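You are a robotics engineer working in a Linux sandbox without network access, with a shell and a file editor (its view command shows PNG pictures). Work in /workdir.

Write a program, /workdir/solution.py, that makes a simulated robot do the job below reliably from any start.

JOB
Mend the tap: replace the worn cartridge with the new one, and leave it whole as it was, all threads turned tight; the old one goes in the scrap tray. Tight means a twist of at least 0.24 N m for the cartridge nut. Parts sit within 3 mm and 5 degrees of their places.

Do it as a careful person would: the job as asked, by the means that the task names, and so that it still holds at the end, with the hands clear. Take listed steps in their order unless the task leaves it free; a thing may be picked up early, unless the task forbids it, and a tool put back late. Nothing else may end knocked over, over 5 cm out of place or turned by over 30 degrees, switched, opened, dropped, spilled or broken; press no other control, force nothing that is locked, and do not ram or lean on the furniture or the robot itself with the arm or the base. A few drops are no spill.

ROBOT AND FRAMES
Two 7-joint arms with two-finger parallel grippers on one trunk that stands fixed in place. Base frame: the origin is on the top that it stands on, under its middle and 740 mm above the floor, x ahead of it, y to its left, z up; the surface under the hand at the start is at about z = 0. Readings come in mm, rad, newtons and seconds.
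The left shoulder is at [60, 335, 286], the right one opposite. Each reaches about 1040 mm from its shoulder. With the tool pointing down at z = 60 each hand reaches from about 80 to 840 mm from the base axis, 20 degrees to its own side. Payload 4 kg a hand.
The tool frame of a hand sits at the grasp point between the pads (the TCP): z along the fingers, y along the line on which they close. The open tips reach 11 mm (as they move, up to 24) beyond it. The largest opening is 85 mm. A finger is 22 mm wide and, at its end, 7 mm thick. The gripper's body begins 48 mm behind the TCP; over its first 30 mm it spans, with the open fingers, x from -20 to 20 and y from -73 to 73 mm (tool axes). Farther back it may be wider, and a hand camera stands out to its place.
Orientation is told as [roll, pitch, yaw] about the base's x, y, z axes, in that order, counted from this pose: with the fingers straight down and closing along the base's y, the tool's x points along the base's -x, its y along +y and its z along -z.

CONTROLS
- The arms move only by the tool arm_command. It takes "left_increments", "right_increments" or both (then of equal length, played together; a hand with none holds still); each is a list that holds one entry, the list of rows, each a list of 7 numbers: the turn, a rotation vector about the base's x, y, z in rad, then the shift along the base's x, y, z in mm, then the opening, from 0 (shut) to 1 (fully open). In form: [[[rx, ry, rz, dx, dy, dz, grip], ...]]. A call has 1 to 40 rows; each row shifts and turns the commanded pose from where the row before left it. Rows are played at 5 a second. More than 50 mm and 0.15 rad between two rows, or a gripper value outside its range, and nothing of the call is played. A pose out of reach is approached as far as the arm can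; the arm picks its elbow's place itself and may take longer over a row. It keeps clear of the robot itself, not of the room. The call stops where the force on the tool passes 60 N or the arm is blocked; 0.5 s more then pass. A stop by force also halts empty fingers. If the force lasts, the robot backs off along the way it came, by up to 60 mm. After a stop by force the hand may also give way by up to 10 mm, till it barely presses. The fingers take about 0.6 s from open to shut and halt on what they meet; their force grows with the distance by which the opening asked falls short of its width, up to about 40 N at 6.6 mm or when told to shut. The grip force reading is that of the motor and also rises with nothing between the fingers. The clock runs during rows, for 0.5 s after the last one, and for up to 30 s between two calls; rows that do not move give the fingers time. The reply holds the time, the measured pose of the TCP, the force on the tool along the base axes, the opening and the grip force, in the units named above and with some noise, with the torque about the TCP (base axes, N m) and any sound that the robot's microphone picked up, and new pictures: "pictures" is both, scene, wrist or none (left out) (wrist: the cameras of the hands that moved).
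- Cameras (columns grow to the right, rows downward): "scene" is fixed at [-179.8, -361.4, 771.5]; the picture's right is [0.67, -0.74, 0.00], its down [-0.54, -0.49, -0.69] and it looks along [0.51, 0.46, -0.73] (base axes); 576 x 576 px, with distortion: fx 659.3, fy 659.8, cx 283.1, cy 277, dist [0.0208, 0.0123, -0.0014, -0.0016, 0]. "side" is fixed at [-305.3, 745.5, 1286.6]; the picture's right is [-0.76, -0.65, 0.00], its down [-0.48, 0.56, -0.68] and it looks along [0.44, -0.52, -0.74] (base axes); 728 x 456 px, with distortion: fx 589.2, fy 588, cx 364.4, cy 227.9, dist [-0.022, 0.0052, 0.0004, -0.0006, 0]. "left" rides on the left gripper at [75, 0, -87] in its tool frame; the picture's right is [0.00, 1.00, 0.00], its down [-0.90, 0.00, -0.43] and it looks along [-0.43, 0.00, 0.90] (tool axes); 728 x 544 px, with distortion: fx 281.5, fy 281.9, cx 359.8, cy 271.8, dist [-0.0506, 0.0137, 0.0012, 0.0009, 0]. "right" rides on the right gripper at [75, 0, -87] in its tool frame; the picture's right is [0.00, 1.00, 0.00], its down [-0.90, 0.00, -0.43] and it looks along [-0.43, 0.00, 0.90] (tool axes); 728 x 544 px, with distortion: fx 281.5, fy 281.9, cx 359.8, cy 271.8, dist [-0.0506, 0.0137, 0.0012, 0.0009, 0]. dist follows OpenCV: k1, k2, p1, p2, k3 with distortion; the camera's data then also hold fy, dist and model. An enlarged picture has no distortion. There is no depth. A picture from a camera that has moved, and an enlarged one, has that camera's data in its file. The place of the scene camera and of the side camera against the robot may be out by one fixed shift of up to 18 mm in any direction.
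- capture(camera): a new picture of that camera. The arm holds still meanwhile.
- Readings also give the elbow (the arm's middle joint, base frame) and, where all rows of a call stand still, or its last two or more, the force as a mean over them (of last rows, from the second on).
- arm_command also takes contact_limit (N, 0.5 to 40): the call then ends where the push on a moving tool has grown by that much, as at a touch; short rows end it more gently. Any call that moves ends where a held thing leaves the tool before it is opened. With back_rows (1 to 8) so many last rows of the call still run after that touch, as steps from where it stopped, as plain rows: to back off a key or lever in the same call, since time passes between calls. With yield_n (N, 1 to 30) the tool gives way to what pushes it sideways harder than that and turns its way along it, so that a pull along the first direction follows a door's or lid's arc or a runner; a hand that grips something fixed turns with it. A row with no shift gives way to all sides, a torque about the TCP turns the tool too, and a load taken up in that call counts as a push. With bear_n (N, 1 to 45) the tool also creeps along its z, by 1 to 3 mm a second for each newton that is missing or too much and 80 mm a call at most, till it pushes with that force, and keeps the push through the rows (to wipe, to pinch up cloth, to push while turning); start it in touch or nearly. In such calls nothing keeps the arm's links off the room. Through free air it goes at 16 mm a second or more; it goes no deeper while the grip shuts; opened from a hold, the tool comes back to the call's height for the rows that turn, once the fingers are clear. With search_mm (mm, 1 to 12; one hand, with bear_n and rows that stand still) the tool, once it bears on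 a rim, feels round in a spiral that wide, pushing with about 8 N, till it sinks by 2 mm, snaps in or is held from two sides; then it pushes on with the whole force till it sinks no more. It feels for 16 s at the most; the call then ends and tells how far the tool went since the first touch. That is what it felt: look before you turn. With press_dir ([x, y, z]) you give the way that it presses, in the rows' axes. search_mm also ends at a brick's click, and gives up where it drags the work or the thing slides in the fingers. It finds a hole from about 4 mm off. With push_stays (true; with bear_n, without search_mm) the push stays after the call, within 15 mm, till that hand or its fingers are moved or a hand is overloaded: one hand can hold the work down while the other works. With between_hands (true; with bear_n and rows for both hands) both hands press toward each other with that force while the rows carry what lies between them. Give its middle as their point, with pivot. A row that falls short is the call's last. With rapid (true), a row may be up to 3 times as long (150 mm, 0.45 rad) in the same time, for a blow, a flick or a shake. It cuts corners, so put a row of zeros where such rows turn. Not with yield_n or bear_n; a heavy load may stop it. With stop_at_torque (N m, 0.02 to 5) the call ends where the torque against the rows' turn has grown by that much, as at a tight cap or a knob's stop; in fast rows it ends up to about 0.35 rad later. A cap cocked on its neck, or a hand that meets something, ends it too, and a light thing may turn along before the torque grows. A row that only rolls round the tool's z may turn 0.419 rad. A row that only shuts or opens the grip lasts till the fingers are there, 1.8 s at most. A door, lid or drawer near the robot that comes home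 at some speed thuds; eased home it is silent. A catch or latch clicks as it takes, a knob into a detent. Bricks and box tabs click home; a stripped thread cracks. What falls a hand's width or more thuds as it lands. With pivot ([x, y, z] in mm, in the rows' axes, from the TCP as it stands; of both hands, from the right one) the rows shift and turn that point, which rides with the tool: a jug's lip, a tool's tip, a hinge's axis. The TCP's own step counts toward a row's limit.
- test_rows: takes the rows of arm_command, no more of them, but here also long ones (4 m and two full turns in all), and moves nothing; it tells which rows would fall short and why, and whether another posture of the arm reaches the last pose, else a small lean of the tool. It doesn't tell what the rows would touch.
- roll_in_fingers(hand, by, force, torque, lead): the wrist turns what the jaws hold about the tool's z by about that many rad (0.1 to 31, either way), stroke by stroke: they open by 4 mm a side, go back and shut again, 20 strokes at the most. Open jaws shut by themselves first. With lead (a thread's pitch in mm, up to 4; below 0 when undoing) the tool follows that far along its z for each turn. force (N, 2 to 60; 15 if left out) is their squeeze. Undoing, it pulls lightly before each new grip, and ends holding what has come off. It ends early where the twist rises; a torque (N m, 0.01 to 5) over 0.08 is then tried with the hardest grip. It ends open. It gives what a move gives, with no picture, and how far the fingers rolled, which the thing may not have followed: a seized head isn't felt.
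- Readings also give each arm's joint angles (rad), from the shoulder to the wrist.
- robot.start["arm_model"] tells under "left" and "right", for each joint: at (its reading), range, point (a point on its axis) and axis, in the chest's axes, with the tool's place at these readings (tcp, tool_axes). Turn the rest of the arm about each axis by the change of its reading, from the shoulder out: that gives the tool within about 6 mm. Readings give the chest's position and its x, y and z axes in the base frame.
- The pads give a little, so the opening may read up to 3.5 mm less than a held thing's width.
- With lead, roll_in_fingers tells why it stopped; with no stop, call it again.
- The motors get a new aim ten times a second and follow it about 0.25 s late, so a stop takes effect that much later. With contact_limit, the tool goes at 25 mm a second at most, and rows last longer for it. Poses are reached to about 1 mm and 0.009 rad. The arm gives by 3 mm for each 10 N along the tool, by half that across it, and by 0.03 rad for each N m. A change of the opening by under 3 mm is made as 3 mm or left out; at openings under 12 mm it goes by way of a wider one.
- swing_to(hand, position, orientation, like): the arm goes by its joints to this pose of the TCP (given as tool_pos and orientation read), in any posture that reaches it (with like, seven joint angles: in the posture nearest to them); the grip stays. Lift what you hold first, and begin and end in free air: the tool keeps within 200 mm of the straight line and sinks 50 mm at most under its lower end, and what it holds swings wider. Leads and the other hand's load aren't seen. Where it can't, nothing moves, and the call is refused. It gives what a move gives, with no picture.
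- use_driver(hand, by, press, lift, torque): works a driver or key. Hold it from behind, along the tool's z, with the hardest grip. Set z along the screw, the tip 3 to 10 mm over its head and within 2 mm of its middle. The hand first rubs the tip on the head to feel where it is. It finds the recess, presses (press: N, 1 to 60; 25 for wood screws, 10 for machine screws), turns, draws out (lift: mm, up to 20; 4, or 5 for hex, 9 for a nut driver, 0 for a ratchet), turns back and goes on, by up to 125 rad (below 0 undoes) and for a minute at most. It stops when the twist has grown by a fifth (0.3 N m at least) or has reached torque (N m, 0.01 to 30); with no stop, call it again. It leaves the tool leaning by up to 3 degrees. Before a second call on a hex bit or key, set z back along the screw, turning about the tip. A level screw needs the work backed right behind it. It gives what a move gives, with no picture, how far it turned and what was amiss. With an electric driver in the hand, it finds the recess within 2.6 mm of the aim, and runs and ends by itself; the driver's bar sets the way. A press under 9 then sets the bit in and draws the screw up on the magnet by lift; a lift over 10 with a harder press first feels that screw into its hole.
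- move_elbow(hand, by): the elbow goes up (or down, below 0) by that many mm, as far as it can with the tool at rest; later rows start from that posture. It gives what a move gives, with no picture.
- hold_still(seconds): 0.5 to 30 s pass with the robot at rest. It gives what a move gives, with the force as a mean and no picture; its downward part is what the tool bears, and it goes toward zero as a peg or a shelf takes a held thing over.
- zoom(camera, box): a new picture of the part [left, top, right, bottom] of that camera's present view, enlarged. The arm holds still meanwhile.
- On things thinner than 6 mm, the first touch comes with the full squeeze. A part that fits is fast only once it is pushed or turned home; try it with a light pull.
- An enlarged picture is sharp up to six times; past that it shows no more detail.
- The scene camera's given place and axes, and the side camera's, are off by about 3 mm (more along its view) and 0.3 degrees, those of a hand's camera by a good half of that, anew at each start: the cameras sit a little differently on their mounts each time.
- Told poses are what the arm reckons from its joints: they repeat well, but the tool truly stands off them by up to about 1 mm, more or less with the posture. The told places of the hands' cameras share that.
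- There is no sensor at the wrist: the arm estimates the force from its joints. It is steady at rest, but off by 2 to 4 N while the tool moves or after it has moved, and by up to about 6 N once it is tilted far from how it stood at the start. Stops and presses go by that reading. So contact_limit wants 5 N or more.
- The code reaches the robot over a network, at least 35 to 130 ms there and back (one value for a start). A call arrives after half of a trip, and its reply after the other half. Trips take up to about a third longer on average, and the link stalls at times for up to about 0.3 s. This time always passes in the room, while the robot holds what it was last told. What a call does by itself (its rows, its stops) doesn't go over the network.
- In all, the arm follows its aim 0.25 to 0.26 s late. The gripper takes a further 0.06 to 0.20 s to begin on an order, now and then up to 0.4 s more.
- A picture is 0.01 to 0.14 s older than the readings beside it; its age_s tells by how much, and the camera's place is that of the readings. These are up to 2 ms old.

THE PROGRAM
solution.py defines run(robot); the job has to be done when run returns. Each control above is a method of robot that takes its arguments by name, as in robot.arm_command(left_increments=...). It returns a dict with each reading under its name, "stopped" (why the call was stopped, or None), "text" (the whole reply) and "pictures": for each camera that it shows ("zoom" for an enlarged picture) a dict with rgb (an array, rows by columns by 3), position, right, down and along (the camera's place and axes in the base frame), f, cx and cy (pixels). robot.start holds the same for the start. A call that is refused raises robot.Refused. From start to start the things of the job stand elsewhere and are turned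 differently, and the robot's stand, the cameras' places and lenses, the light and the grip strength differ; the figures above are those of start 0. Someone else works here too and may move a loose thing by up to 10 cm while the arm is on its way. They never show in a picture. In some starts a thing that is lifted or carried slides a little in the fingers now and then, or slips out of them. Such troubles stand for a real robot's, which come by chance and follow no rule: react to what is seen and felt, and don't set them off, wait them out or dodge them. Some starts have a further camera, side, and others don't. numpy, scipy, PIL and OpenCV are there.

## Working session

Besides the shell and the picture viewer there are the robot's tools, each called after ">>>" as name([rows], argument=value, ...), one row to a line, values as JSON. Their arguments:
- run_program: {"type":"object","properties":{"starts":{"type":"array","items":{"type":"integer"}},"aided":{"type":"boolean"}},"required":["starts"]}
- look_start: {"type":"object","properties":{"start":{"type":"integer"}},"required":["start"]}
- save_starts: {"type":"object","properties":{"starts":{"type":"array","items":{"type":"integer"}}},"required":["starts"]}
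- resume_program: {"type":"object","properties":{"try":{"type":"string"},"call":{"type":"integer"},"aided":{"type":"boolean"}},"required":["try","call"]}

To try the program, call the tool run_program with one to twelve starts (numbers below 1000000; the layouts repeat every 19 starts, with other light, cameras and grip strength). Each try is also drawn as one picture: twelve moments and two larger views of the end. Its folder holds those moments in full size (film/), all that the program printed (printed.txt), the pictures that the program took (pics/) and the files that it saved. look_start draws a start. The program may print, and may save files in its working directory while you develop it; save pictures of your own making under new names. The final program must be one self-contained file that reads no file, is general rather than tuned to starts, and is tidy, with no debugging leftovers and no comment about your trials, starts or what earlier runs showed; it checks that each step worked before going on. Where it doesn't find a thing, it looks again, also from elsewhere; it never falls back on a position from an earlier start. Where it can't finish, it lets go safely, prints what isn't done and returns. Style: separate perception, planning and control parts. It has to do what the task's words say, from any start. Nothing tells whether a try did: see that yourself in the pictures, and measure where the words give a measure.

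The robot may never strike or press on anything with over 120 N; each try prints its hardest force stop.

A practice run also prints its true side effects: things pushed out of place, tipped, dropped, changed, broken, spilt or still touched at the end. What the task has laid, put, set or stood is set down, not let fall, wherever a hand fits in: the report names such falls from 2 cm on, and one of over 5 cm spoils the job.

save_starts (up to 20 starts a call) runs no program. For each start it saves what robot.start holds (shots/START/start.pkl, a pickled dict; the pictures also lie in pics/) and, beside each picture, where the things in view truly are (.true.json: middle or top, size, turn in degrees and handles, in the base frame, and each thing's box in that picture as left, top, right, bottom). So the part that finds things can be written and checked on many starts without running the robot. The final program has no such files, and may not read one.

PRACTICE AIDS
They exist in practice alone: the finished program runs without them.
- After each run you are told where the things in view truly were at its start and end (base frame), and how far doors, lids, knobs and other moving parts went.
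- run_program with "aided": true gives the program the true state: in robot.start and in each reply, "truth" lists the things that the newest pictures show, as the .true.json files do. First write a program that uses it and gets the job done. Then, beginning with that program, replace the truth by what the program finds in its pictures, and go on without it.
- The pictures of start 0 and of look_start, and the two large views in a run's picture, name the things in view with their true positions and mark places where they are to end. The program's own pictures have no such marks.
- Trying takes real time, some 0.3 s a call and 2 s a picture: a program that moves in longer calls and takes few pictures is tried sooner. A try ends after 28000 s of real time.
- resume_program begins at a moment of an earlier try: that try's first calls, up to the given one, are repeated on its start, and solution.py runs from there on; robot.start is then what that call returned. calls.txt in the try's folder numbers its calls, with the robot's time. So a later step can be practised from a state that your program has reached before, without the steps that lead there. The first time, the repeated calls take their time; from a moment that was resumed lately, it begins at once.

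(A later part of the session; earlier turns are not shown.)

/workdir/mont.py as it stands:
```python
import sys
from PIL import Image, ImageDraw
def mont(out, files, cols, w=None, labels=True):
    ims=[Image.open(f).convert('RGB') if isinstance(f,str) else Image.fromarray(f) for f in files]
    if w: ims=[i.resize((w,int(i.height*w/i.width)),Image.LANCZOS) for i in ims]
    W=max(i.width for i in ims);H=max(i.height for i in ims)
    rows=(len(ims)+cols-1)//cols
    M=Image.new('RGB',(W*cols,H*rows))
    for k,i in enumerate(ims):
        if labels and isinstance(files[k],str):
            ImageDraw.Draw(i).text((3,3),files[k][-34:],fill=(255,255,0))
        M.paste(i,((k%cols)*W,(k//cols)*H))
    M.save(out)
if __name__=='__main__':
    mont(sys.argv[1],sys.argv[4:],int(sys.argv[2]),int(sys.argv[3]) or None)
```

View /workdir/m.png

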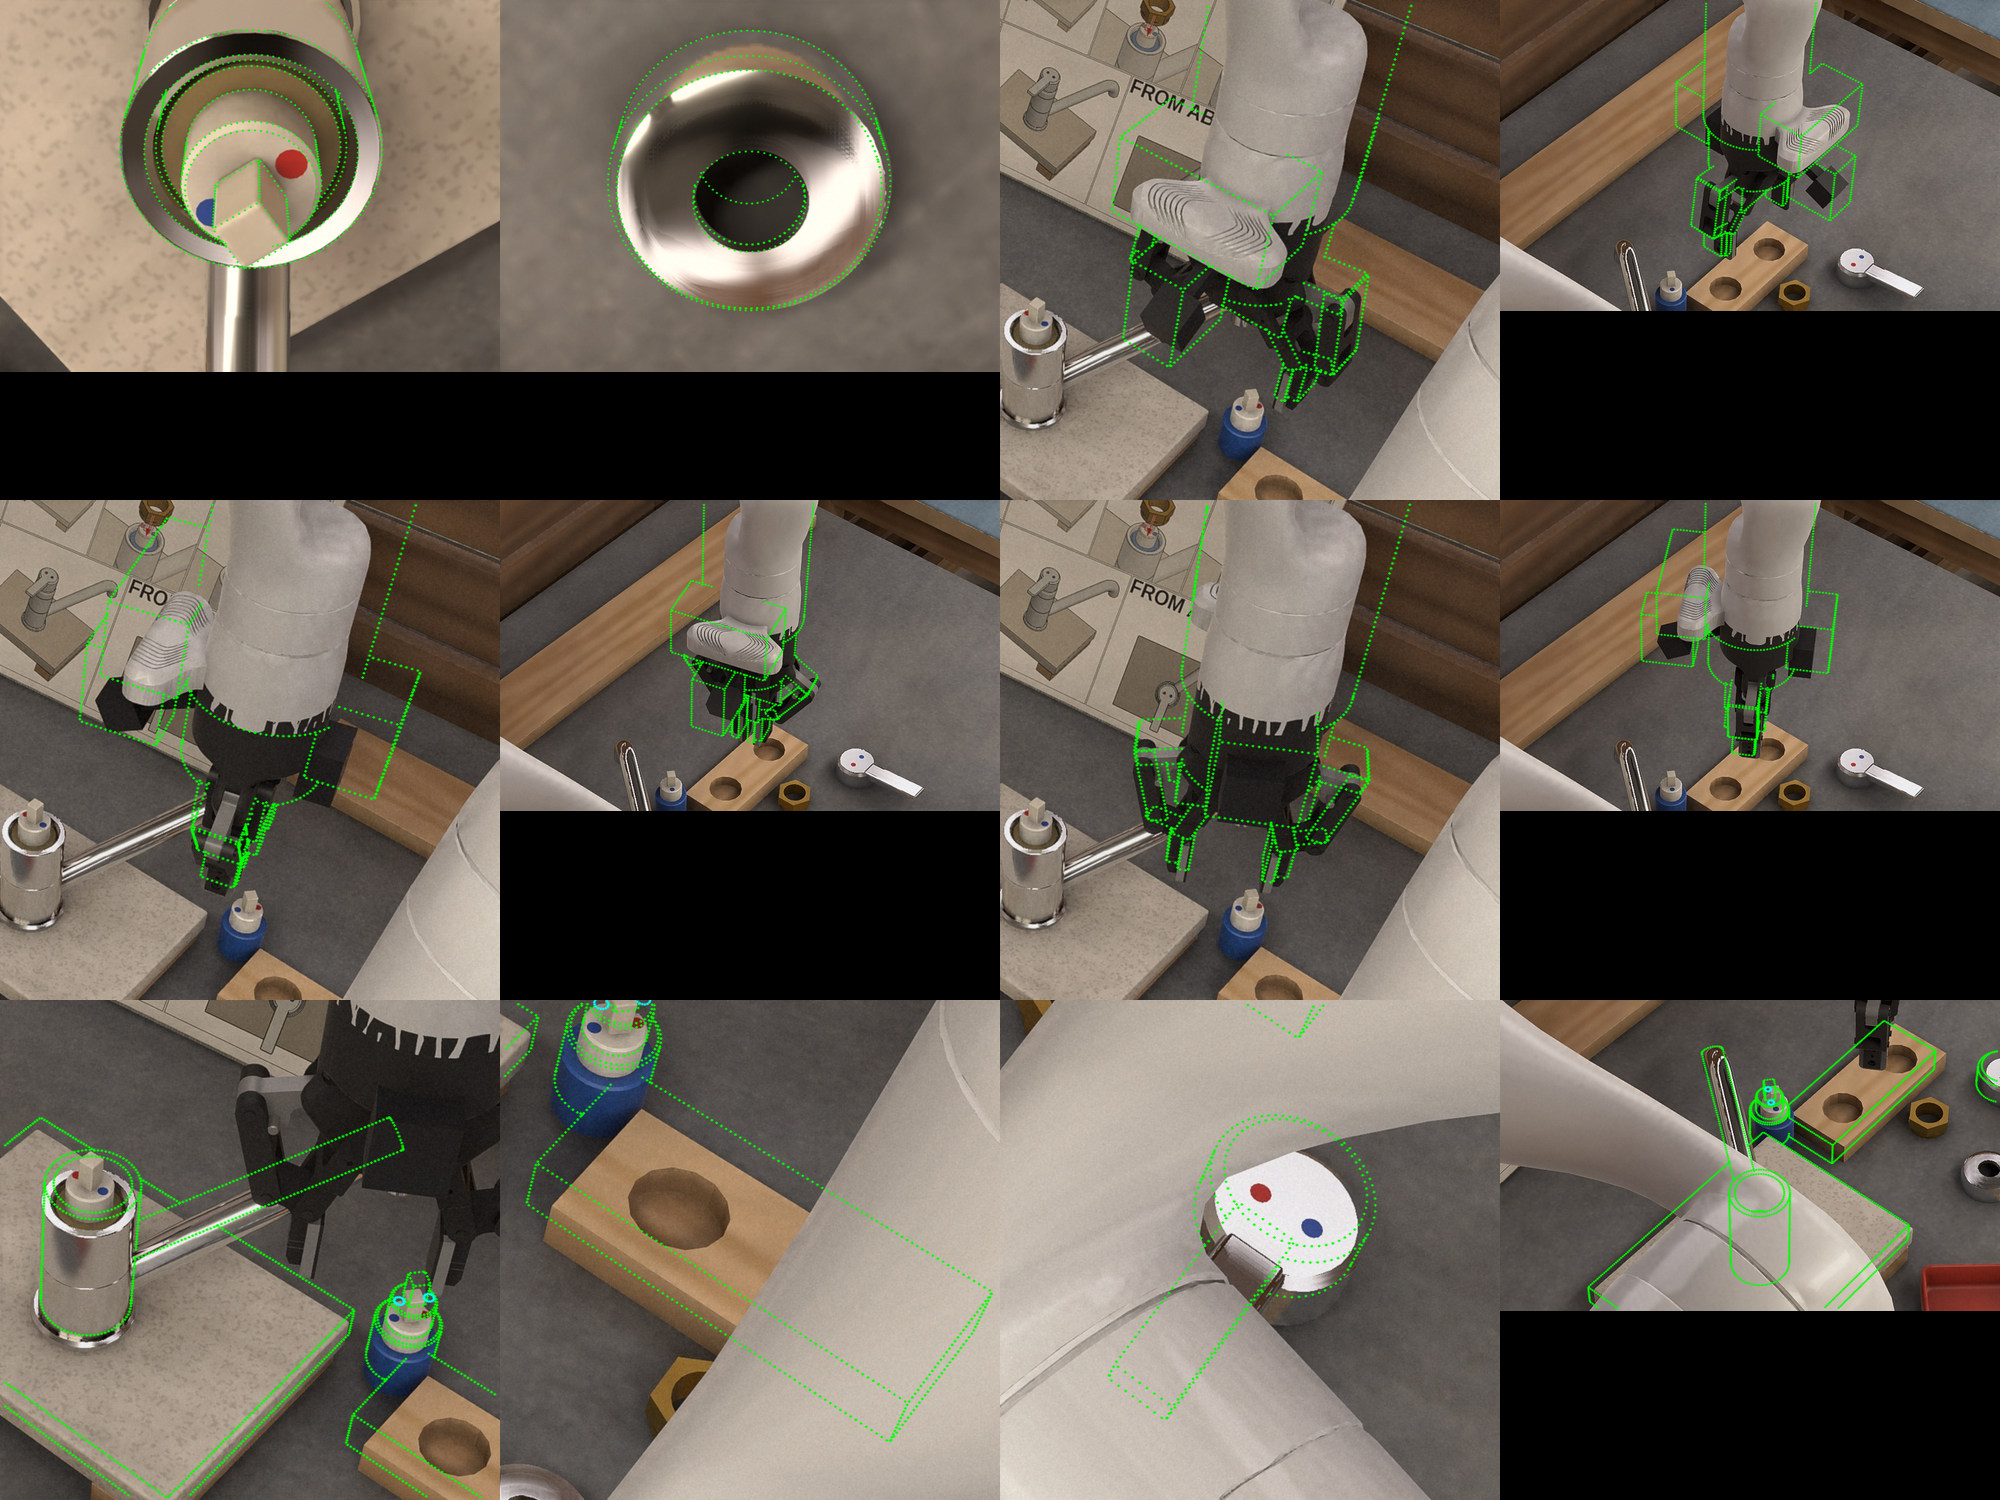

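```bash
cd /workdir && ls && ls src dev && cat src/00_head.py src/10_geometry.py
```

```text
build.sh
dev
m.png
m2.png
mk.sh
mont.py
pics
runs
shots
solution.py
src
start0
dev:
cal.py
lib0.py
meas.py
sol.py
tools.py

src:
00_head.py
10_geometry.py
15_things.py
20_view.py
"""Mend a mixer tap: swap its worn cartridge for the new one.

The lever, the dome cover and the cartridge nut come off and are stood on the table, the
worn cartridge goes to the scrap tray, and the tap is built up again round the new one.
"""
import functools
import itertools

import cv2
import numpy as np
from scipy.optimize import least_squares
from scipy.spatial.transform import Rotation

# ======================================================================================
# Geometry: poses are 4 x 4 matrices in mm; solids know their distance field and edges
# ======================================================================================

EX, EY, EZ = np.eye(3)
DOWN = np.diag([-1.0, 1.0, -1.0])


def pose(at=(0, 0, 0), axes=None):
    T = np.eye(4)
    T[:3, 3] = at
    if axes is not None:
        T[:3, :3] = axes
    return T


def turn(axis, angle):
    return Rotation.from_rotvec(np.asarray(axis, float) * angle).as_matrix()


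def upright(at, yaw=0.0):
    return pose(at, turn(EZ, yaw))


def hand_down(at, yaw=0.0):
    return pose(at, turn(EZ, yaw) @ DOWN)


def inverse(T):
    return pose(-T[:3, :3].T @ T[:3, 3], T[:3, :3].T)


def carry(T, points):
    return np.asarray(points, float) @ T[:3, :3].T + T[:3, 3]


def shifted(T, by):
    return pose(T[:3, 3] + by, T[:3, :3])


def raised(T, by):
    return shifted(T, by * EZ)


def rotation_between(A, B):
    """The rotation vector, in base axes, that takes pose A's axes to pose B's."""
    return Rotation.from_matrix(B[:3, :3] @ A[:3, :3].T).as_rotvec()


def yaw_of(T):
    """The heading of a part or a hand, read from its y axis."""
    return np.arctan2(-T[0, 1], T[1, 1])


def tilt_of(T):
    return np.arccos(np.clip(T[2, 2], -1, 1))


def wrap(angle, period=2 * np.pi):
    return (angle + period / 2) % period - period / 2


def norm(v):
    return np.linalg.norm(v, axis=-1)


def unit(v):
    return v / np.maximum(norm(v), 1e-9)[..., None]


def spaced(a, b, step):
    """Points between a and b, at the middles of equal pieces."""
    a, b = np.asarray(a, float), np.asarray(b, float)
    n = max(2, int(norm(b - a) / step))
    return a + (b - a) * ((np.arange(n) + 0.5) / n)[:, None]


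def segment_edge(a, b, step):
    points = spaced(a, b, step)
    return np.hstack([points, np.tile(unit(np.subtract(b, a, dtype=float)), (len(points), 1))])


def circle_edge(radius, z, step):
    a = np.linspace(0, 2 * np.pi, max(8, int(2 * np.pi * radius / step)), endpoint=False)
    c, s = np.cos(a), np.sin(a)
    return np.stack([radius * c, radius * s, z + 0 * a, -s, c, 0 * a], 1)


def outside(gaps):
    """The distance to a solid that is the overlap of mutually square slabs."""
    return norm(np.maximum(gaps, 0)) + np.minimum(gaps.max(-1), 0)


class Solid:
    """A convex piece, or a convex piece with a bore, placed by `frame` in its owner."""

    def __init__(self, frame=None):
        self.frame = pose() if frame is None else frame
        self.to_own = inverse(self.frame)

    def distance(self, points):
        return self.own_distance(carry(self.to_own, points))

    def edges(self, eye, step):
        """Rows of point and direction on the creases, and on the outline seen from eye."""
        rows = np.vstack(self.own_edges(carry(self.to_own, eye), step))
        return np.hstack([carry(self.frame, rows[:, :3]), rows[:, 3:] @ self.frame[:3, :3].T])

    def skin(self, step):
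        return carry(self.frame, self.own_skin(step))


class Box(Solid):
    def __init__(self, low, high, frame=None):
        super().__init__(frame)
        self.low, self.high = np.minimum(low, high) * 1.0, np.maximum(low, high) * 1.0

    def own_distance(self, p):
        return outside(np.maximum(self.low - p, p - self.high))

    def own_edges(self, eye, step):
        corners = list(itertools.product(*zip(self.low, self.high)))
        return [segment_edge(a, b, step) for a, b in itertools.combinations(corners, 2)
                if np.count_nonzero(np.subtract(a, b)) == 1]

    def own_skin(self, step):
        ticks = [np.linspace(a, b, int(np.ceil((b - a) / step)) + 1)
                 for a, b in zip(self.low, self.high)]
        grid = np.stack(np.meshgrid(*ticks), -1).reshape(-1, 3)
        return grid[self.own_distance(grid) > -1e-6]


class Round(Solid):
    """A cylinder along z; `bevel` is (inward, downward) at its top rim."""

    def __init__(self, radius, z0, z1, bevel=(0, 0), bore=0.0, frame=None):
        super().__init__(frame)
        self.radius, self.z0, self.z1, self.bevel, self.bore = radius, z0, z1, bevel, bore

    def own_distance(self, p):
        r, z = np.hypot(p[..., 0], p[..., 1]), p[..., 2]
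        d = outside(np.stack([r - self.radius, np.maximum(self.z0 - z, z - self.z1)], -1))
        inward, downward = self.bevel
        if inward:
            slope = (r - self.radius) * downward + (z - self.z1 + downward) * inward
            d = np.maximum(d, slope / np.hypot(inward, downward))
        return np.maximum(d, self.bore - r) if self.bore else d

    def own_edges(self, eye, step):
        inward, downward = self.bevel
        rims = {(self.radius, self.z0), (self.radius, self.z1 - downward),
                (self.radius - inward, self.z1)}
        if self.bore:
            rims |= {(self.bore, self.z1), (self.bore, self.z0)}
        rows = [circle_edge(r, z, step) for r, z in sorted(rims)]
        reach = np.hypot(eye[0], eye[1])
        if reach > 1.5 * self.radius:
            for side in (-1, 1):
                a = np.arctan2(eye[1], eye[0]) + side * np.arccos(self.radius / reach)
                x, y = self.radius * np.cos(a), self.radius * np.sin(a)
                rows.append(segment_edge((x, y, self.z0), (x, y, self.z1 - downward), step))
        return rows

    def own_skin(self, step):
        inward, downward = self.bevel
        top = self.z1 - downward
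        rims = [(self.radius, z) for z in np.linspace(self.z0, top, int((top - self.z0) / step) + 2)]
        rims.append((self.radius - inward, self.z1))
        return np.vstack([circle_edge(r, z, step)[:, :3] for r, z in rims])


class Hexagon(Solid):
    """A bored hexagonal prism along z with two of its flats square to y."""

    def __init__(self, across, z0, z1, bore):
        super().__init__()
        self.across, self.z0, self.z1, self.bore = across, z0, z1, bore
        a = np.arange(7) * np.pi / 3
        self.corners = np.stack([np.cos(a), np.sin(a)], 1) * across / np.sqrt(3)
        self.flats = np.stack([-np.sin(a[:3]), np.cos(a[:3])])

    def own_distance(self, p):
        side = np.abs(p[..., :2] @ self.flats).max(-1) - self.across / 2
        d = outside(np.stack([side, np.maximum(self.z0 - p[..., 2], p[..., 2] - self.z1)], -1))
        return np.maximum(d, self.bore - np.hypot(p[..., 0], p[..., 1]))

    def own_edges(self, eye, step):
        rows = [circle_edge(self.bore, self.z1, step)]
        for a, b in zip(self.corners, self.corners[1:]):
            rows += [segment_edge((*a, z), (*b, z), step) for z in (self.z0, self.z1)]
            rows.append(segment_edge((*a, self.z0), (*a, self.z1), step))
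        return rows

    def own_skin(self, step):
        corners = [(*c, z) for c in self.corners[:6] for z in (self.z0, self.z1)]
        return np.vstack([corners, np.vstack(self.own_edges(None, step))[:, :3]])


def rod(a, b, radius):
    along = unit(np.subtract(b, a, dtype=float))
    across = unit(np.cross(along, EZ if abs(along[2]) < 0.9 else EX))
    frame = pose(a, np.stack([across, np.cross(along, across), along], 1))
    return Round(radius, 0, norm(np.subtract(b, a)), frame=frame)


class Shape:
    """A union of solids."""

    def __init__(self, solids):
        self.solids = solids
        self.skin = np.vstack([s.skin(5.0) for s in solids])
        low, high = self.skin.min(0), self.skin.max(0)
        self.middle, self.size = (low + high) / 2, high - low
        self.radius = norm(self.skin - self.middle).max()

    def distance(self, points):
        return np.min([s.distance(points) for s in self.solids], 0)

    def edges(self, eye, step):
        return np.vstack([s.edges(eye, step) for s in self.solids])
```

```bash
cd /workdir && cat src/15_things.py src/20_view.py && cat build.sh && cat /tmp/a.py && cat dev/meas.py dev/tools.py
```

```text
# ======================================================================================
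# The things of the job. The tap's frame lies on the table under its axis; the lever
# points along -x and the red dots lie toward +y. A seated part has the same axes.
# ======================================================================================

class Part(Shape):
    """A loose part: `seat` is the height of its foot in the tap, `dots` its red and blue dot."""

    def __init__(self, name, solids, seat, colour=None, dots=None, dot_radius=0.0, period=2 * np.pi):
        super().__init__(solids)
        self.name, self.seat, self.colour, self.period = name, seat, colour, period
        self.dots = None if dots is None else np.array(dots, float)
        self.dot_radius = dot_radius


def cartridge(name, colour):
    pegs = [Round(2.4, 0, 3, frame=pose((x, y, 0))) for x, y in ((-12.5, 0), (8.8, 8.8), (8.8, -8.8))]
    solids = [Round(17.5, 3, 35, (1.2, 1.2)), Round(12, 35, 52, (1, 1)),
              Box((-4.5, -4.5, 52), (4.5, 4.5, 68.4))] + pegs
    return Part(name, solids, 87, colour, [(0, 8, 52.2), (0, -8, 52.2)], 2.6)


LEVER = Part("lever", [Round(22.5, 0, 22.3, (2.5, 2.5)),
                       Box((-70, -9, -7), (0, 9, 0), pose((-15, 0, 23), turn(EY, np.radians(8))))],
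             144, None, [(0, 8, 22.5), (0, -8, 22.5)], 3.0)
DOME = Part("dome cover", [Round(24, 0, 18.5, (14, 3.5), bore=10)], 125.2, period=0)
NUT = Part("cartridge nut", [Hexagon(34, 7, 16.4, 12.6), Round(17.5, 0, 7, bore=12.6)], 122, "brass",
           period=np.pi / 3)
NEW = cartridge("new cartridge", "blue")
WORN = cartridge("worn cartridge", "tan")

SLAB = Shape([Box((-70, -110, 16), (90, 110, 36))])
BODY = Shape([Round(24, 36, 125, bore=19.5)])
SPOUT = Shape([rod((15, -10.5, 75), (131, -92, 125), 9)])
BLOCK = Shape([Box((-30, -75, 0), (30, 75, 25))])
TRAY = Shape([Box((-65, -50, 0), (65, 50, 30))])


def tip_reach(opening):
    """How far the fingertips reach beyond the TCP: they swing on links as the jaws move."""
    return np.sqrt(57.5 ** 2 - (opening / 2 - 5.7) ** 2) - 33.2


@functools.lru_cache(maxsize=None)
def gripper(opening):
    """The hand's shape in the tool frame, in two pieces: the fingertips and the rest."""
    tip, half = tip_reach(opening), opening / 2
    crank = 0.8 * (1 - opening / 85) - 0.13
    knuckle = np.array([30.6 + 31.8 * np.cos(crank), -83.5 + 31.8 * np.sin(crank)])
    inner, outer = np.array([half + 7.5, tip - 44.5]), np.array([half + 25.5, tip - 51])

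    def link(a, b, width, side):
        angle = np.arctan2(-side * (b[0] - a[0]), b[1] - a[1])
        frame = pose((0, side * a[0], a[1]), turn(EX, angle))
        return Box((-width, -6, -5), (width, 6, norm(b - a) + 5), frame)

    tips, rest = [], [Box((-20, -40, -80), (20, 40, -48)), Round(42, -135, -76), Round(48, -350, -135),
                      Box((55, -16, -135), (105, 16, -75)), Box((40, -46, -190), (85, 46, -140)),
                      Box((-75, -25, -150), (-35, 25, -95))]
    for side in (-1, 1):
        tips += [Box((-11, side * half, tip - 37.5), (11, side * (half + 7), tip)),
                 Box((-11, side * (half + 7), tip - 40), (11, side * (half + 15), tip - 6))]
        rest += [link(inner, outer, 14, side), link(outer, knuckle, 14, side),
                 link(np.array([13.2, -77.5]), inner, 19.5, side),
                 link(np.array([30.6, -83.5]), knuckle, 14, side)]
    return Shape(tips), Shape(rest)


# ======================================================================================
# Perception: pictures, and the fit of a shape's edges and dots to them
# ======================================================================================

MOUNT = pose((75, 0, -87), np.array([[0, -0.9025, -0.4307], [1, 0, 0], [0, -0.4307, 0.9025]]))


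class View:
    """One picture with its camera. `slant` is how the camera truly sits on its mount."""

    def __init__(self, picture, slant=None, opening=None):
        axes = np.stack([picture[k] for k in ("right", "down", "along")], 1)
        self.told = pose(picture["position"], Rotation.from_matrix(axes).as_matrix())
        self.rgb = np.asarray(picture["rgb"], np.float32)
        self.height, self.width = self.rgb.shape[:2]
        self.f = picture["f"]
        self.matrix = np.array([[self.f, 0, picture["cx"]], [0, picture.get("fy", self.f), picture["cy"]],
                                [0, 0, 1]], float)
        self.dist = np.asarray(picture.get("dist", np.zeros(5)), float)
        self.hand = None if opening is None else self.told @ inverse(MOUNT)
        self.opening = opening
        self.blurs = {}
        self.mount(slant)

    def mount(self, slant):
        self.camera = self.told if slant is None else self.told @ slant
        self.eye = self.camera[:3, 3]

    def project(self, points):
        p = (np.asarray(points, float) - self.eye) @ self.camera[:3, :3]
        depth = np.maximum(p[..., 2], 1e-3)
        x, y = np.clip(p[..., 0] / depth, -3, 3), np.clip(p[..., 1] / depth, -3, 3)
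        k1, k2, p1, p2 = self.dist[:4]
        r2 = x * x + y * y
        gain = 1 + k1 * r2 + k2 * r2 * r2
        bent = np.stack([x * gain + 2 * p1 * x * y + p2 * (r2 + 2 * x * x),
                         y * gain + p1 * (r2 + 2 * y * y) + 2 * p2 * x * y], -1)
        return bent * np.diag(self.matrix)[:2] + self.matrix[:2, 2]

    def rays(self, pixels):
        flat = cv2.undistortPoints(np.asarray(pixels, float).reshape(-1, 1, 2), self.matrix, self.dist)[:, 0]
        return unit(np.c_[flat, np.ones(len(flat))]) @ self.camera[:3, :3].T

    def on_level(self, pixels, z):
        rays = self.rays(pixels)
        return self.eye + rays * ((z - self.eye[2]) / np.minimum(rays[:, 2], -1e-3))[:, None]

    def scale(self, point):
        """Pixels per mm at that point."""
        return self.f / max((point - self.eye) @ self.camera[:3, 2], 1.0)

    def shows(self, pixels, margin=2):
        u, v = pixels[..., 0], pixels[..., 1]
        return (u >= margin) & (v >= margin) & (u < self.width - margin) & (v < self.height - margin)

    def blurred(self, sigma):
        sigma = 0.7 * 1.5 ** max(0, round(np.log(sigma / 0.7) / np.log(1.5)))
        if sigma not in self.blurs:
            self.blurs[sigma] = cv2.GaussianBlur(self.rgb, (0, 0), sigma)
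        return self.blurs[sigma]

    def hidden(self, points, things):
        """Which points lie behind one of the (shape, pose) things or behind the own hand."""
        if self.hand is not None:
            things = list(things) + [(s, self.hand) for s in gripper(round(self.opening))]
        toward = unit(self.eye - points)
        hidden = np.zeros(len(points), bool)
        for shape, T in things:
            gap = carry(T, shape.middle) - points
            along = np.sum(gap * toward, 1)
            half = np.sqrt(np.maximum(shape.radius ** 2 - np.sum(gap * gap, 1) + along ** 2, 0))
            far = np.minimum(along + half, norm(self.eye - points) - 25)
            depth = np.maximum(along - half, 0.6)
            live = np.flatnonzero((half > 0) & (depth < far) & ~hidden)
            to_own = inverse(T)
            for _ in range(30):
                if not len(live):
                    break
                d = shape.distance(carry(to_own, points[live] + toward[live] * depth[live, None]))
                hidden[live[d < -0.2]] = True
                depth[live] += np.maximum(d, 0) + 0.5 + 0.06 * np.minimum(depth[live], 30)
                live = live[(d >= -0.2) & (depth[live] < far[live])]
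        return hidden


def sample(image, pixels):
    """The image's values at these places (an array of two or three axes, the last u and v)."""
    grid = np.asarray(pixels, np.float32).reshape(len(pixels), -1, 2)
    values = cv2.remap(image, grid[..., 0], grid[..., 1], cv2.INTER_LINEAR, borderMode=cv2.BORDER_REPLICATE)
    return values.reshape(np.shape(pixels)[:-1] + image.shape[2:])


def seen_edges(view, shape, T, others, step):
    """The shape's edge samples, in its own frame, that the view shows."""
    edges = shape.edges(carry(inverse(T), view.eye), step)
    points = carry(T, edges[:, :3])
    keep = view.shows(view.project(points), 4) & (shape.distance(edges[:, :3]) > -0.3)
    edges, points = edges[keep], points[keep]
    return edges[~view.hidden(points, [(shape, T), *others])]


def edge_profiles(view, edges, T, reach, count):
    """Across each projected edge sample, how sharply the colour changes, within reach mm."""
    points = carry(T, edges[:, :3])
    pixels = view.project(points)
    along = unit(view.project(points + 0.1 * edges[:, 3:] @ T[:3, :3].T) - pixels)
    across = along[:, ::-1] * (1, -1)
    span = max(reach * view.scale(points.mean(0)), 2.0)
    offsets = np.linspace(-span, span, count)
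    blur = max(0.7, span / 7)
    image = view.blurred(blur)
    places = pixels[:, None] + across[:, None] * offsets[:, None]

    def change(direction):
        a, b = (sample(image, places + s * blur * direction[:, None]) for s in (1, -1))
        return norm(a - b) / (0.5 * norm(a + b) + 60)

    return pixels, across, offsets, np.maximum(change(across) - 0.7 * change(along), 0)


def match_edges(view, edges, T, reach):
    """For each edge sample the nearest clear edge in the picture: place, normal and weight."""
    pixels, across, offsets, sharp = edge_profiles(view, edges, T, reach, 25)
    inner = sharp[:, 1:-1]
    peaks = (inner >= sharp[:, :-2]) & (inner >= sharp[:, 2:])
    merit = peaks * np.sqrt(np.minimum(inner, 0.3)) * np.exp(-(offsets[1:-1] / offsets[-1]) ** 2)
    rows, best = np.arange(len(sharp)), merit.argmax(1) + 1
    a, b, c = (sharp[rows, best + k] for k in (-1, 0, 1))
    fine = np.clip(0.5 * (a - c) / np.minimum(a - 2 * b + c, -1e-6), -0.5, 0.5)
    found = pixels + across * (offsets[best] + fine * (offsets[1] - offsets[0]))[:, None]
    return found, across, np.clip((b - 0.015) / 0.08, 0, 1) * (merit.max(1) > 0)


#!/bin/bash
cd /workdir; cat src/[0-9]*.py > dev/sol.py
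import sys; sys.path[:0]=['/workdir/dev','/workdir']
from meas import *
C=pickle.load(open('runs/014_start0/calib0.pkl','rb'))
W=[View(d['wide'],slant,85) for d in C]; W2=[View(d['wide'],slant,float(d['w'])) for k in ['worn','new'] for d in D[k]]
TAP=upright((320.4,20.4,0))
others=[(BODY,TAP),(LEVER,raised(TAP,144)),(SPOUT,TAP)]
s,T=fitdims(W+W2,lambda d:Shape([Box((-d[0],-d[1],d[2]-1),(d[0],d[1],d[2]))]),[80.1,110.1,36],upright((330.4,20.4,0)),others,reaches=(5,3,2,2,1.5)); sl=(s,T)
s,T=fitdims(W+W2,lambda d:Shape([Box((-d[0],-d[1],0),(d[0],d[1],d[2]))]+[Round(d[3],d[2]-.1,d[2]+.01,frame=pose((0,y,0))) for y in(d[4],-d[4])]),[30.1,75.1,24.1,18,40],upright((390,-200,0)),others,reaches=(5,3,2,2,1.5)); bl=(s,T)
mk=lambda d:Shape([rod((20*np.cos(d[0]/100),20*np.sin(d[0]/100),d[1]),(150*np.cos(d[0]/100),150*np.sin(d[0]/100),d[2]),d[3])])
s,T=fitdims(W+W2,mk,[-61,70,118,9],TAP,others[:2],reaches=(8,6,5,3,2,2,1.5)); sp=(s,T)
ims=[draw(v,[sl,bl,sp],3,others=others[:2]) for v in [W2[4],W2[5],W2[6],W2[7]]]
mont('m.png',ims,2,600)
import sys; sys.path[:0]=['/workdir/dev','/workdir']
from tools import *; from mont import mont; from sol import *
D=pickle.load(open('runs/015_start0/parts0.pkl','rb'))
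Rm=MOUNT[:3,:3]
slant=pose(Rm.T@[-0.215,0.349,-2.05],Rm.T@Rotation.from_rotvec(np.radians([-0.133,-0.088,0.023])).as_matrix()@Rm)
V={k:[View(d['zoom'],slant,float(d['w'])) for d in D[k]] for k in ['worn','new','nut','lever','dome']}
def fitdims(views,make,d0,T,others=(),sig=None,reaches=(2,1.2,.7,.5,.4),z=0):
    # make(d)->shape ; pose x,y,yaw free
    d=np.array(d0,float); T=T.copy()
    for reach in reaches:
        J=[];r=[];W=[]
        for v in views:
            sh=make(d); eye=carry(inverse(T),v.eye); E=sh.edges(eye,1.0); P=carry(T,E[:,:3])
            keep=v.shows(v.project(P),4)&(sh.distance(E[:,:3])>-.3)&~v.hidden(P,[(sh,T),*others])
            f,n,w=match_edges(v,E[keep],T,reach); s=v.scale(P.mean(0))
            def res(P): return np.sum((v.project(P[keep])-f)*n,1)/s
            r0=res(P); cols=[res(P+.01*EX),res(P+.01*EY),res(P+.01*EZ*z),res(carry(T@upright((0,0,0),.01/20),E[:,:3]))]
            for k in range(len(d)):
                dd=d.copy(); dd[k]+=1e-5; E2=make(dd).edges(eye,1.0)
                cols.append(r0+(res(carry(T,E2[:,:3]))-r0)*1000 if len(E2)==len(E) else r0)
            J.append((np.array(cols).T-r0[:,None])/.01); r.append(r0); W.append(w/(1+(r0/(reach*.35))**2))
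        J,r,W=np.vstack(J),np.concatenate(r),np.concatenate(W)
        x=-np.linalg.solve(J.T@(J*W[:,None])+np.eye(J.shape[1])*.3,J.T@(r*W))
        T=shifted(T,x[:3])@upright((0,0,0),x[3]/20); d+=x[4:]
    print(d,T[:3,3],np.degrees(yaw_of(T)),np.sqrt((W*r*r).sum()/W.sum()))
    return make(d),T
if __name__=='__main__':
    ims=[]
    mk=lambda d:Shape([Round(d[0],d[1],d[2],(d[3],d[4])),Round(d[5],d[2],d[6],(d[7],d[8])),Box((-d[9],-d[10],d[6]),(d[9],d[10],d[11]))])
    s,T=fitdims(V['new'],mk,[17.51,3.01,35.02,1.21,1.21,12.01,52.03,1.01,1.01,4.51,4.51,68.4],upright((424,-115,0),np.radians(-130)))
    ims+=[draw(v,[(s,T)]) for v in V['new'][:3]]
    mk=lambda d:Shape([Hexagon(d[0],d[1],d[2],d[3]),Round(d[4],0,d[1],bore=d[3])])
    s,T=fitdims(V['nut'],mk,[34.01,7.02,16.4,12.6,17.5],upright((330,-220,0),np.radians(-57)))
    ims+=[draw(v,[(s,T)]) for v in V['nut'][:3]]
    mk=lambda d:Shape([Round(d[0],0,d[1],(d[2],d[3]),bore=d[0]-d[2])])
    s,T=fitdims(V['dome'],mk,[24.01,18.5,14.01,3.51],upright((250,-200,0),0))
    ims+=[draw(v,[(s,T)]) for v in V['dome'][:3]]
    mk=lambda d:Shape([Round(d[0],0,d[1],(d[2],d[3])),Box((-d[4],-d[5],-d[6]),(0,d[5],0),pose((-d[7],0,d[8]),turn(EY,d[9]/70)))])
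    s,T=fitdims(V['lever'],mk,[22.51,22.3,2.51,2.51,70.1,9.01,7.01,15.01,23.01,9.7],upright((301,-300,0),0))
    ims+=[draw(v,[(s,T)]) for v in V['lever'][:3]]
    mont('m.png',ims,3,640)
import json,glob,pickle,numpy as np,cv2
from PIL import Image
np.set_printoptions(precision=2,suppress=True,linewidth=200)
def load(png):
    d=json.load(open(png[:-4]+'.json')); d={k:(np.array(v,float) if isinstance(v,list) else v) for k,v in d.items()}
    d['rgb']=np.array(Image.open(png).convert('RGB')); return d
def proj(p,X):
    d=np.asarray(X,float)-p['position']; z=d@p['along']
    x,y=(d@p['right'])/z,(d@p['down'])/z
    k=p.get('dist',[0]*5); r2=x*x+y*y; g=1+k[0]*r2+k[1]*r2*r2
    return np.stack([p['cx']+p['f']*(x*g+2*k[2]*x*y+k[3]*(r2+2*x*x)), p['cy']+p.get('fy',p['f'])*(y*g+k[2]*(r2+2*y*y)+2*k[3]*x*y)],-1)
def ortho(p,o,ex,ey,xr,yr,res):
    xs=np.arange(xr[0],xr[1],res); ys=np.arange(yr[1],yr[0],-res)
    X=np.array(o,float)+xs[None,:,None]*np.array(ex,float)+ys[:,None,None]*np.array(ey,float)
    uv=proj(p,X).astype(np.float32); return cv2.remap(p['rgb'],uv[...,0],uv[...,1],cv2.INTER_CUBIC)
def grid(im,xr,yr,res,step):
    im=im.copy(); ov=im.copy()
    for x in range(int(np.ceil(xr[0]/step)*step),int(xr[1]),step):
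        u=int(round((x-xr[0])/res)); cv2.line(ov,(u,0),(u,im.shape[0]),(0,255,0),1); cv2.putText(im,str(x),(u+1,10),0,0.35,(0,255,255))
    for y in range(int(np.ceil(yr[0]/step)*step),int(yr[1]),step):
        v=int(round((yr[1]-y)/res)); cv2.line(ov,(0,v),(im.shape[1],v),(0,255,0),1); cv2.putText(im,str(y),(0,v-1),0,0.35,(0,255,255))
    return cv2.addWeighted(im,0.75,ov,0.25,0)
import sol
def draw(view,things,step=1.0,col=(0,255,0),up=1,others=()):
    im=np.ascontiguousarray(view.rgb.astype(np.uint8))
    if up!=1: im=cv2.resize(im,None,fx=up,fy=up,interpolation=cv2.INTER_CUBIC)
    for i,(s,T) in enumerate(things):
        e=sol.seen_edges(view,s,T,[t for j,t in enumerate(things) if j!=i]+list(others),step)
        for u,v in view.project(sol.carry(T,e[:,:3])): cv2.circle(im,(int(((u+.5)*up-.5)*8),int(((v+.5)*up-.5)*8)),7,col,-1,cv2.LINE_AA,3)
        if getattr(s,'dots',None) is not None:
            for d in s.dots:
                for u,v in view.project(sol.carry(T,sol.circle_edge(s.dot_radius,0,1)[:,:3]+d)): cv2.circle(im,(int(((u+.5)*up-.5)*8),int(((v+.5)*up-.5)*8)),7,(0,255,255),-1,cv2.LINE_AA,3)
    return im
```

```bash
cd /workdir && cat dev/lib0.py && cat dev/cal.py && nproc && free -g && ls shots/0 shots/0/pics && cat shots/0/pics/*right*.true.json | head -80
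```

```text
import numpy as np, pickle
from scipy.spatial.transform import Rotation as Rot
np.set_printoptions(precision=2, suppress=True, linewidth=200)
R0=np.diag([-1.,1,-1])
def down(yaw): return Rot.from_euler('z',yaw).as_matrix()@R0
class Arm:
    def __init__(s,robot,side,grip=None):
        s.robot=robot; s.side=side; s.r=robot.start; s.grip=1.0 if grip is None else grip
    def get(s,k): return np.array(s.r[s.side+'_'+k],float)
    @property
    def pos(s): return s.get('tool_pos')
    @property
    def R(s): return Rot.from_euler('xyz',s.get('orientation')).as_matrix()@R0
    def show(s,tag=''):
        print(tag,'t',s.r['t'],'p',s.pos,'o',np.degrees(s.get('orientation')),'F',s.get('wrist_force'),'M',s.r[s.side+'_moment'],'w',s.get('gripper_width'),'gf',s.get('gripper_force'),'q7',s.get('joint angles')[6],'stop',(s.r['stopped'] or '')[:110])
        ex=[l for l in s.r['text'].split('\n') if not l.startswith(('left_','right_','t:','chest')) and 'joints allow' not in l and not l.startswith('stop')]
        if ex: print('     ',ex)
    def rows(s,rows,tag='',**kw):
        for i in range(0,len(rows),40):
            s.r=s.robot.arm_command(**{s.side+'_increments':[[[float(x) for x in r] for r in rows[i:i+40]]]},**kw)
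            if s.r['stopped']: break
        s.show(tag); return s.r
    def go(s,pos=None,R=None,grip=None,step=30,astep=0.14,hold=0,tag='',**kw):
        pos=s.pos if pos is None else np.array(pos,float); R=s.R if R is None else R
        if grip is not None: s.grip=grip
        d=pos-s.pos; w=Rot.from_matrix(R@s.R.T).as_rotvec()
        n=max(1,int(np.ceil(max(np.linalg.norm(d)/step,np.linalg.norm(w)/astep))))
        return s.rows([[*(w/n),*(d/n),s.grip]]*n+[[0]*6+[s.grip]]*hold,tag,**kw)
    def by(s,d=(0,0,0),w=(0,0,0),n=1,hold=0,tag='',**kw):
        return s.rows([[*(np.array(w)/n),*(np.array(d)/n),s.grip]]*n+[[0]*6+[s.grip]]*hold,tag,**kw)
    def jaw(s,mm,tag='jaw',**kw):
        s.grip=min(1,mm/85); return s.rows([[0]*6+[s.grip]],tag,**kw)
    def call(s,name,tag='',**kw):
        s.r=getattr(s.robot,name)(**kw); s.show(tag or name); return s.r
    def cam(s):
        return s.robot.capture(camera=s.side)['pictures'][s.side]
def proj(p,X):
    d=np.array(X)-p['position']; z=d@p['along']
    x,y=(d@p['right'])/z,(d@p['down'])/z
    k=p.get('dist',[0]*5); r2=x*x+y*y; g=1+k[0]*r2+k[1]*r2*r2
    return p['cx']+p['f']*x*g, p['cy']+p['f']*y*g, z
def zoom(robot,c,X,rad,p=None):
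    p=p or robot.capture(camera=c)['pictures'][c]
    u,v,z=proj(p,X); H,W=p['rgb'].shape[:2]
    h=max(rad*p['f']/z,H/12); w=h*W/H
    w=min(w,W/2);h=min(h,H/2);u=np.clip(u,w,W-w);v=np.clip(v,h,H-h)
    r=robot.zoom(camera=c,box=[int(u-w),int(v-h),int(u+w),int(v+h)])
    if 'truth' in r and WHO: ptruth(r)
    return r['pictures']['zoom']

def ptruth(r):
    print('   truth:','; '.join(f"{t['name']} {t['centre']} y{t['yaw']} t{t['tilt']} z{t['foot_top_z']}"+(f" s{t['size']}" if 'nut' in t['name'] else '') for t in r['truth'] if t['name'] in WHO))
WHO=['cartridge nut']
import pickle,numpy as np,cv2,sys
from scipy.optimize import least_squares
from scipy.spatial.transform import Rotation as Rot
np.set_printoptions(precision=3,suppress=True,linewidth=200)
D=pickle.load(open(sys.argv[1],'rb'))
def dots(rgb):
    f=cv2.GaussianBlur(rgb.astype(np.float32),(0,0),1); out=[]
    for s in [(f[...,0]-np.maximum(f[...,1],f[...,2]))/(f.sum(2)+30),(f[...,2]-f[...,0])/(f.sum(2)+30)]:
        H,W=s.shape; m=np.zeros_like(s); m[H//4:3*H//4,W//4:3*W//4]=1
        s=s*m; sm=cv2.GaussianBlur(s,(0,0),5); y,x=np.unravel_index(sm.argmax(),sm.shape)
        n,l=cv2.connectedComponents((s>0.55*sm[y,x]).astype(np.uint8))
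        ys,xs=np.nonzero(l==l[y,x]); out.append((xs.mean(),ys.mean(),len(xs)))
    return np.array(out)
obs=[dots(d['zoom']['rgb']) for d in D]
def cam(d,x):
    p=d['zoom']; A=np.array([p['right'],p['down'],p['along']]).T
    Rt=d['R']; return p['position']+Rt@x[:3], Rt@Rot.from_rotvec(x[3:6]).as_matrix()@Rt.T@A
def res(x,idx,prior=True):
    r=[]
    for i in idx:
        d=D[i];o=obs[i];c,A=cam(d,x);p=d['zoom']
        for k in range(2):
            q=(x[6+3*k:9+3*k]-c)@A
            r+= [(p['cx']+p['f']*q[0]/q[2]-o[k,0])*q[2]/p['f'],(p['cy']+p['f']*q[1]/q[2]-o[k,1])*q[2]/p['f']]
    r=np.array(r)/0.15
    if prior: r=np.r_[r,x[:3]/2,x[3:6]/0.004]
    return r
x0=np.r_[np.zeros(6),320,28,176,320,12,176]
print(res(x0,range(15),False).reshape(-1,4)*.15)
for idx in [range(15),[0,1,6,7],[0,6,12],[3,9],[0,1,2]]:
    s=least_squares(res,x0,args=(list(idx),)); x=s.x
    print(idx,x[:3],np.degrees(x[3:6]),x[6:9],x[9:12],np.linalg.norm(x[6:9]-x[9:12]))
    if len(idx)==15: print(res(x,idx,False).reshape(-1,4)*.15)
for d in D[::4]:
    p=d['wide']; print(d['R'].T@(p['position']-d['pos']), d['R'].T@p['along'], d['R'].T@p['right'], p['position']-d['zoom']['position'], d['zoom']['f'],d['zoom']['cx'],d['zoom']['cy'])
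print([2*np.sqrt(o[:,2]/np.pi)*np.linalg.norm(d['zoom']['position']-[320,20,176])/d['zoom']['f'] for o,d in zip(obs,D)][1::3])
2
               total        used        free      shared  buff/cache   available
Mem:               3           0           3           0           0           3
Swap:              0           0           0
shots/0:
pics
start.pkl

shots/0/pics:
000_left.json
000_left.png
000_left.true.json
000_right.json
000_right.png
000_right.true.json
000_scene.json
000_scene.png
000_scene.true.json
000_side.json
000_side.png
000_side.true.json
{"time_s": 0.0, "things": [{"name": "new cartridge", "centre": [424.0, -115.0, 34.0], "size": [35.0, 35.0, 68.0], "yaw": 140.0, "tilt": 0, "foot_top_z": [0.0, 68.0], "box": [357, 217, 378, 240]}, {"name": "dome cover", "centre": [320.0, 20.0, 134.0], "size": [48.0, 48.0, 18.0], "yaw": -90.0, "tilt": 0, "foot_top_z": [125.0, 144.0], "box": [455, 155, 481, 196]}, {"name": "tap lever", "centre": [289.0, 20.0, 160.0], "size": [45.0, 108.0, 32.0], "yaw": -90.0, "tilt": 0, "foot_top_z": [144.0, 176.0], "box": [461, 93, 516, 198]}, {"name": "scrap", "top": [146.0, -55.0, 4.0], "size": [124.0, 94.0], "yaw": -48.0}, {"name": "leaflet", "centre": [658.0, 216.0, 133.0], "size": [420.0, 193.0, 265.0], "yaw": -86.0, "tilt": 0, "foot_top_z": [0.0, 265.0], "box": [418, 285, 733, 475]}]}
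```

```bash
cd /workdir && python3 - <<'E'
import sys; sys.path[:0]=['/workdir/dev','/workdir']
from mont import mont
import glob
mont('m.png',[glob.glob('shots/0/pics/*%s.png'%k)[0] for k in ['scene','right','left','side']],2,700)
E
```

```text
(no output)
```

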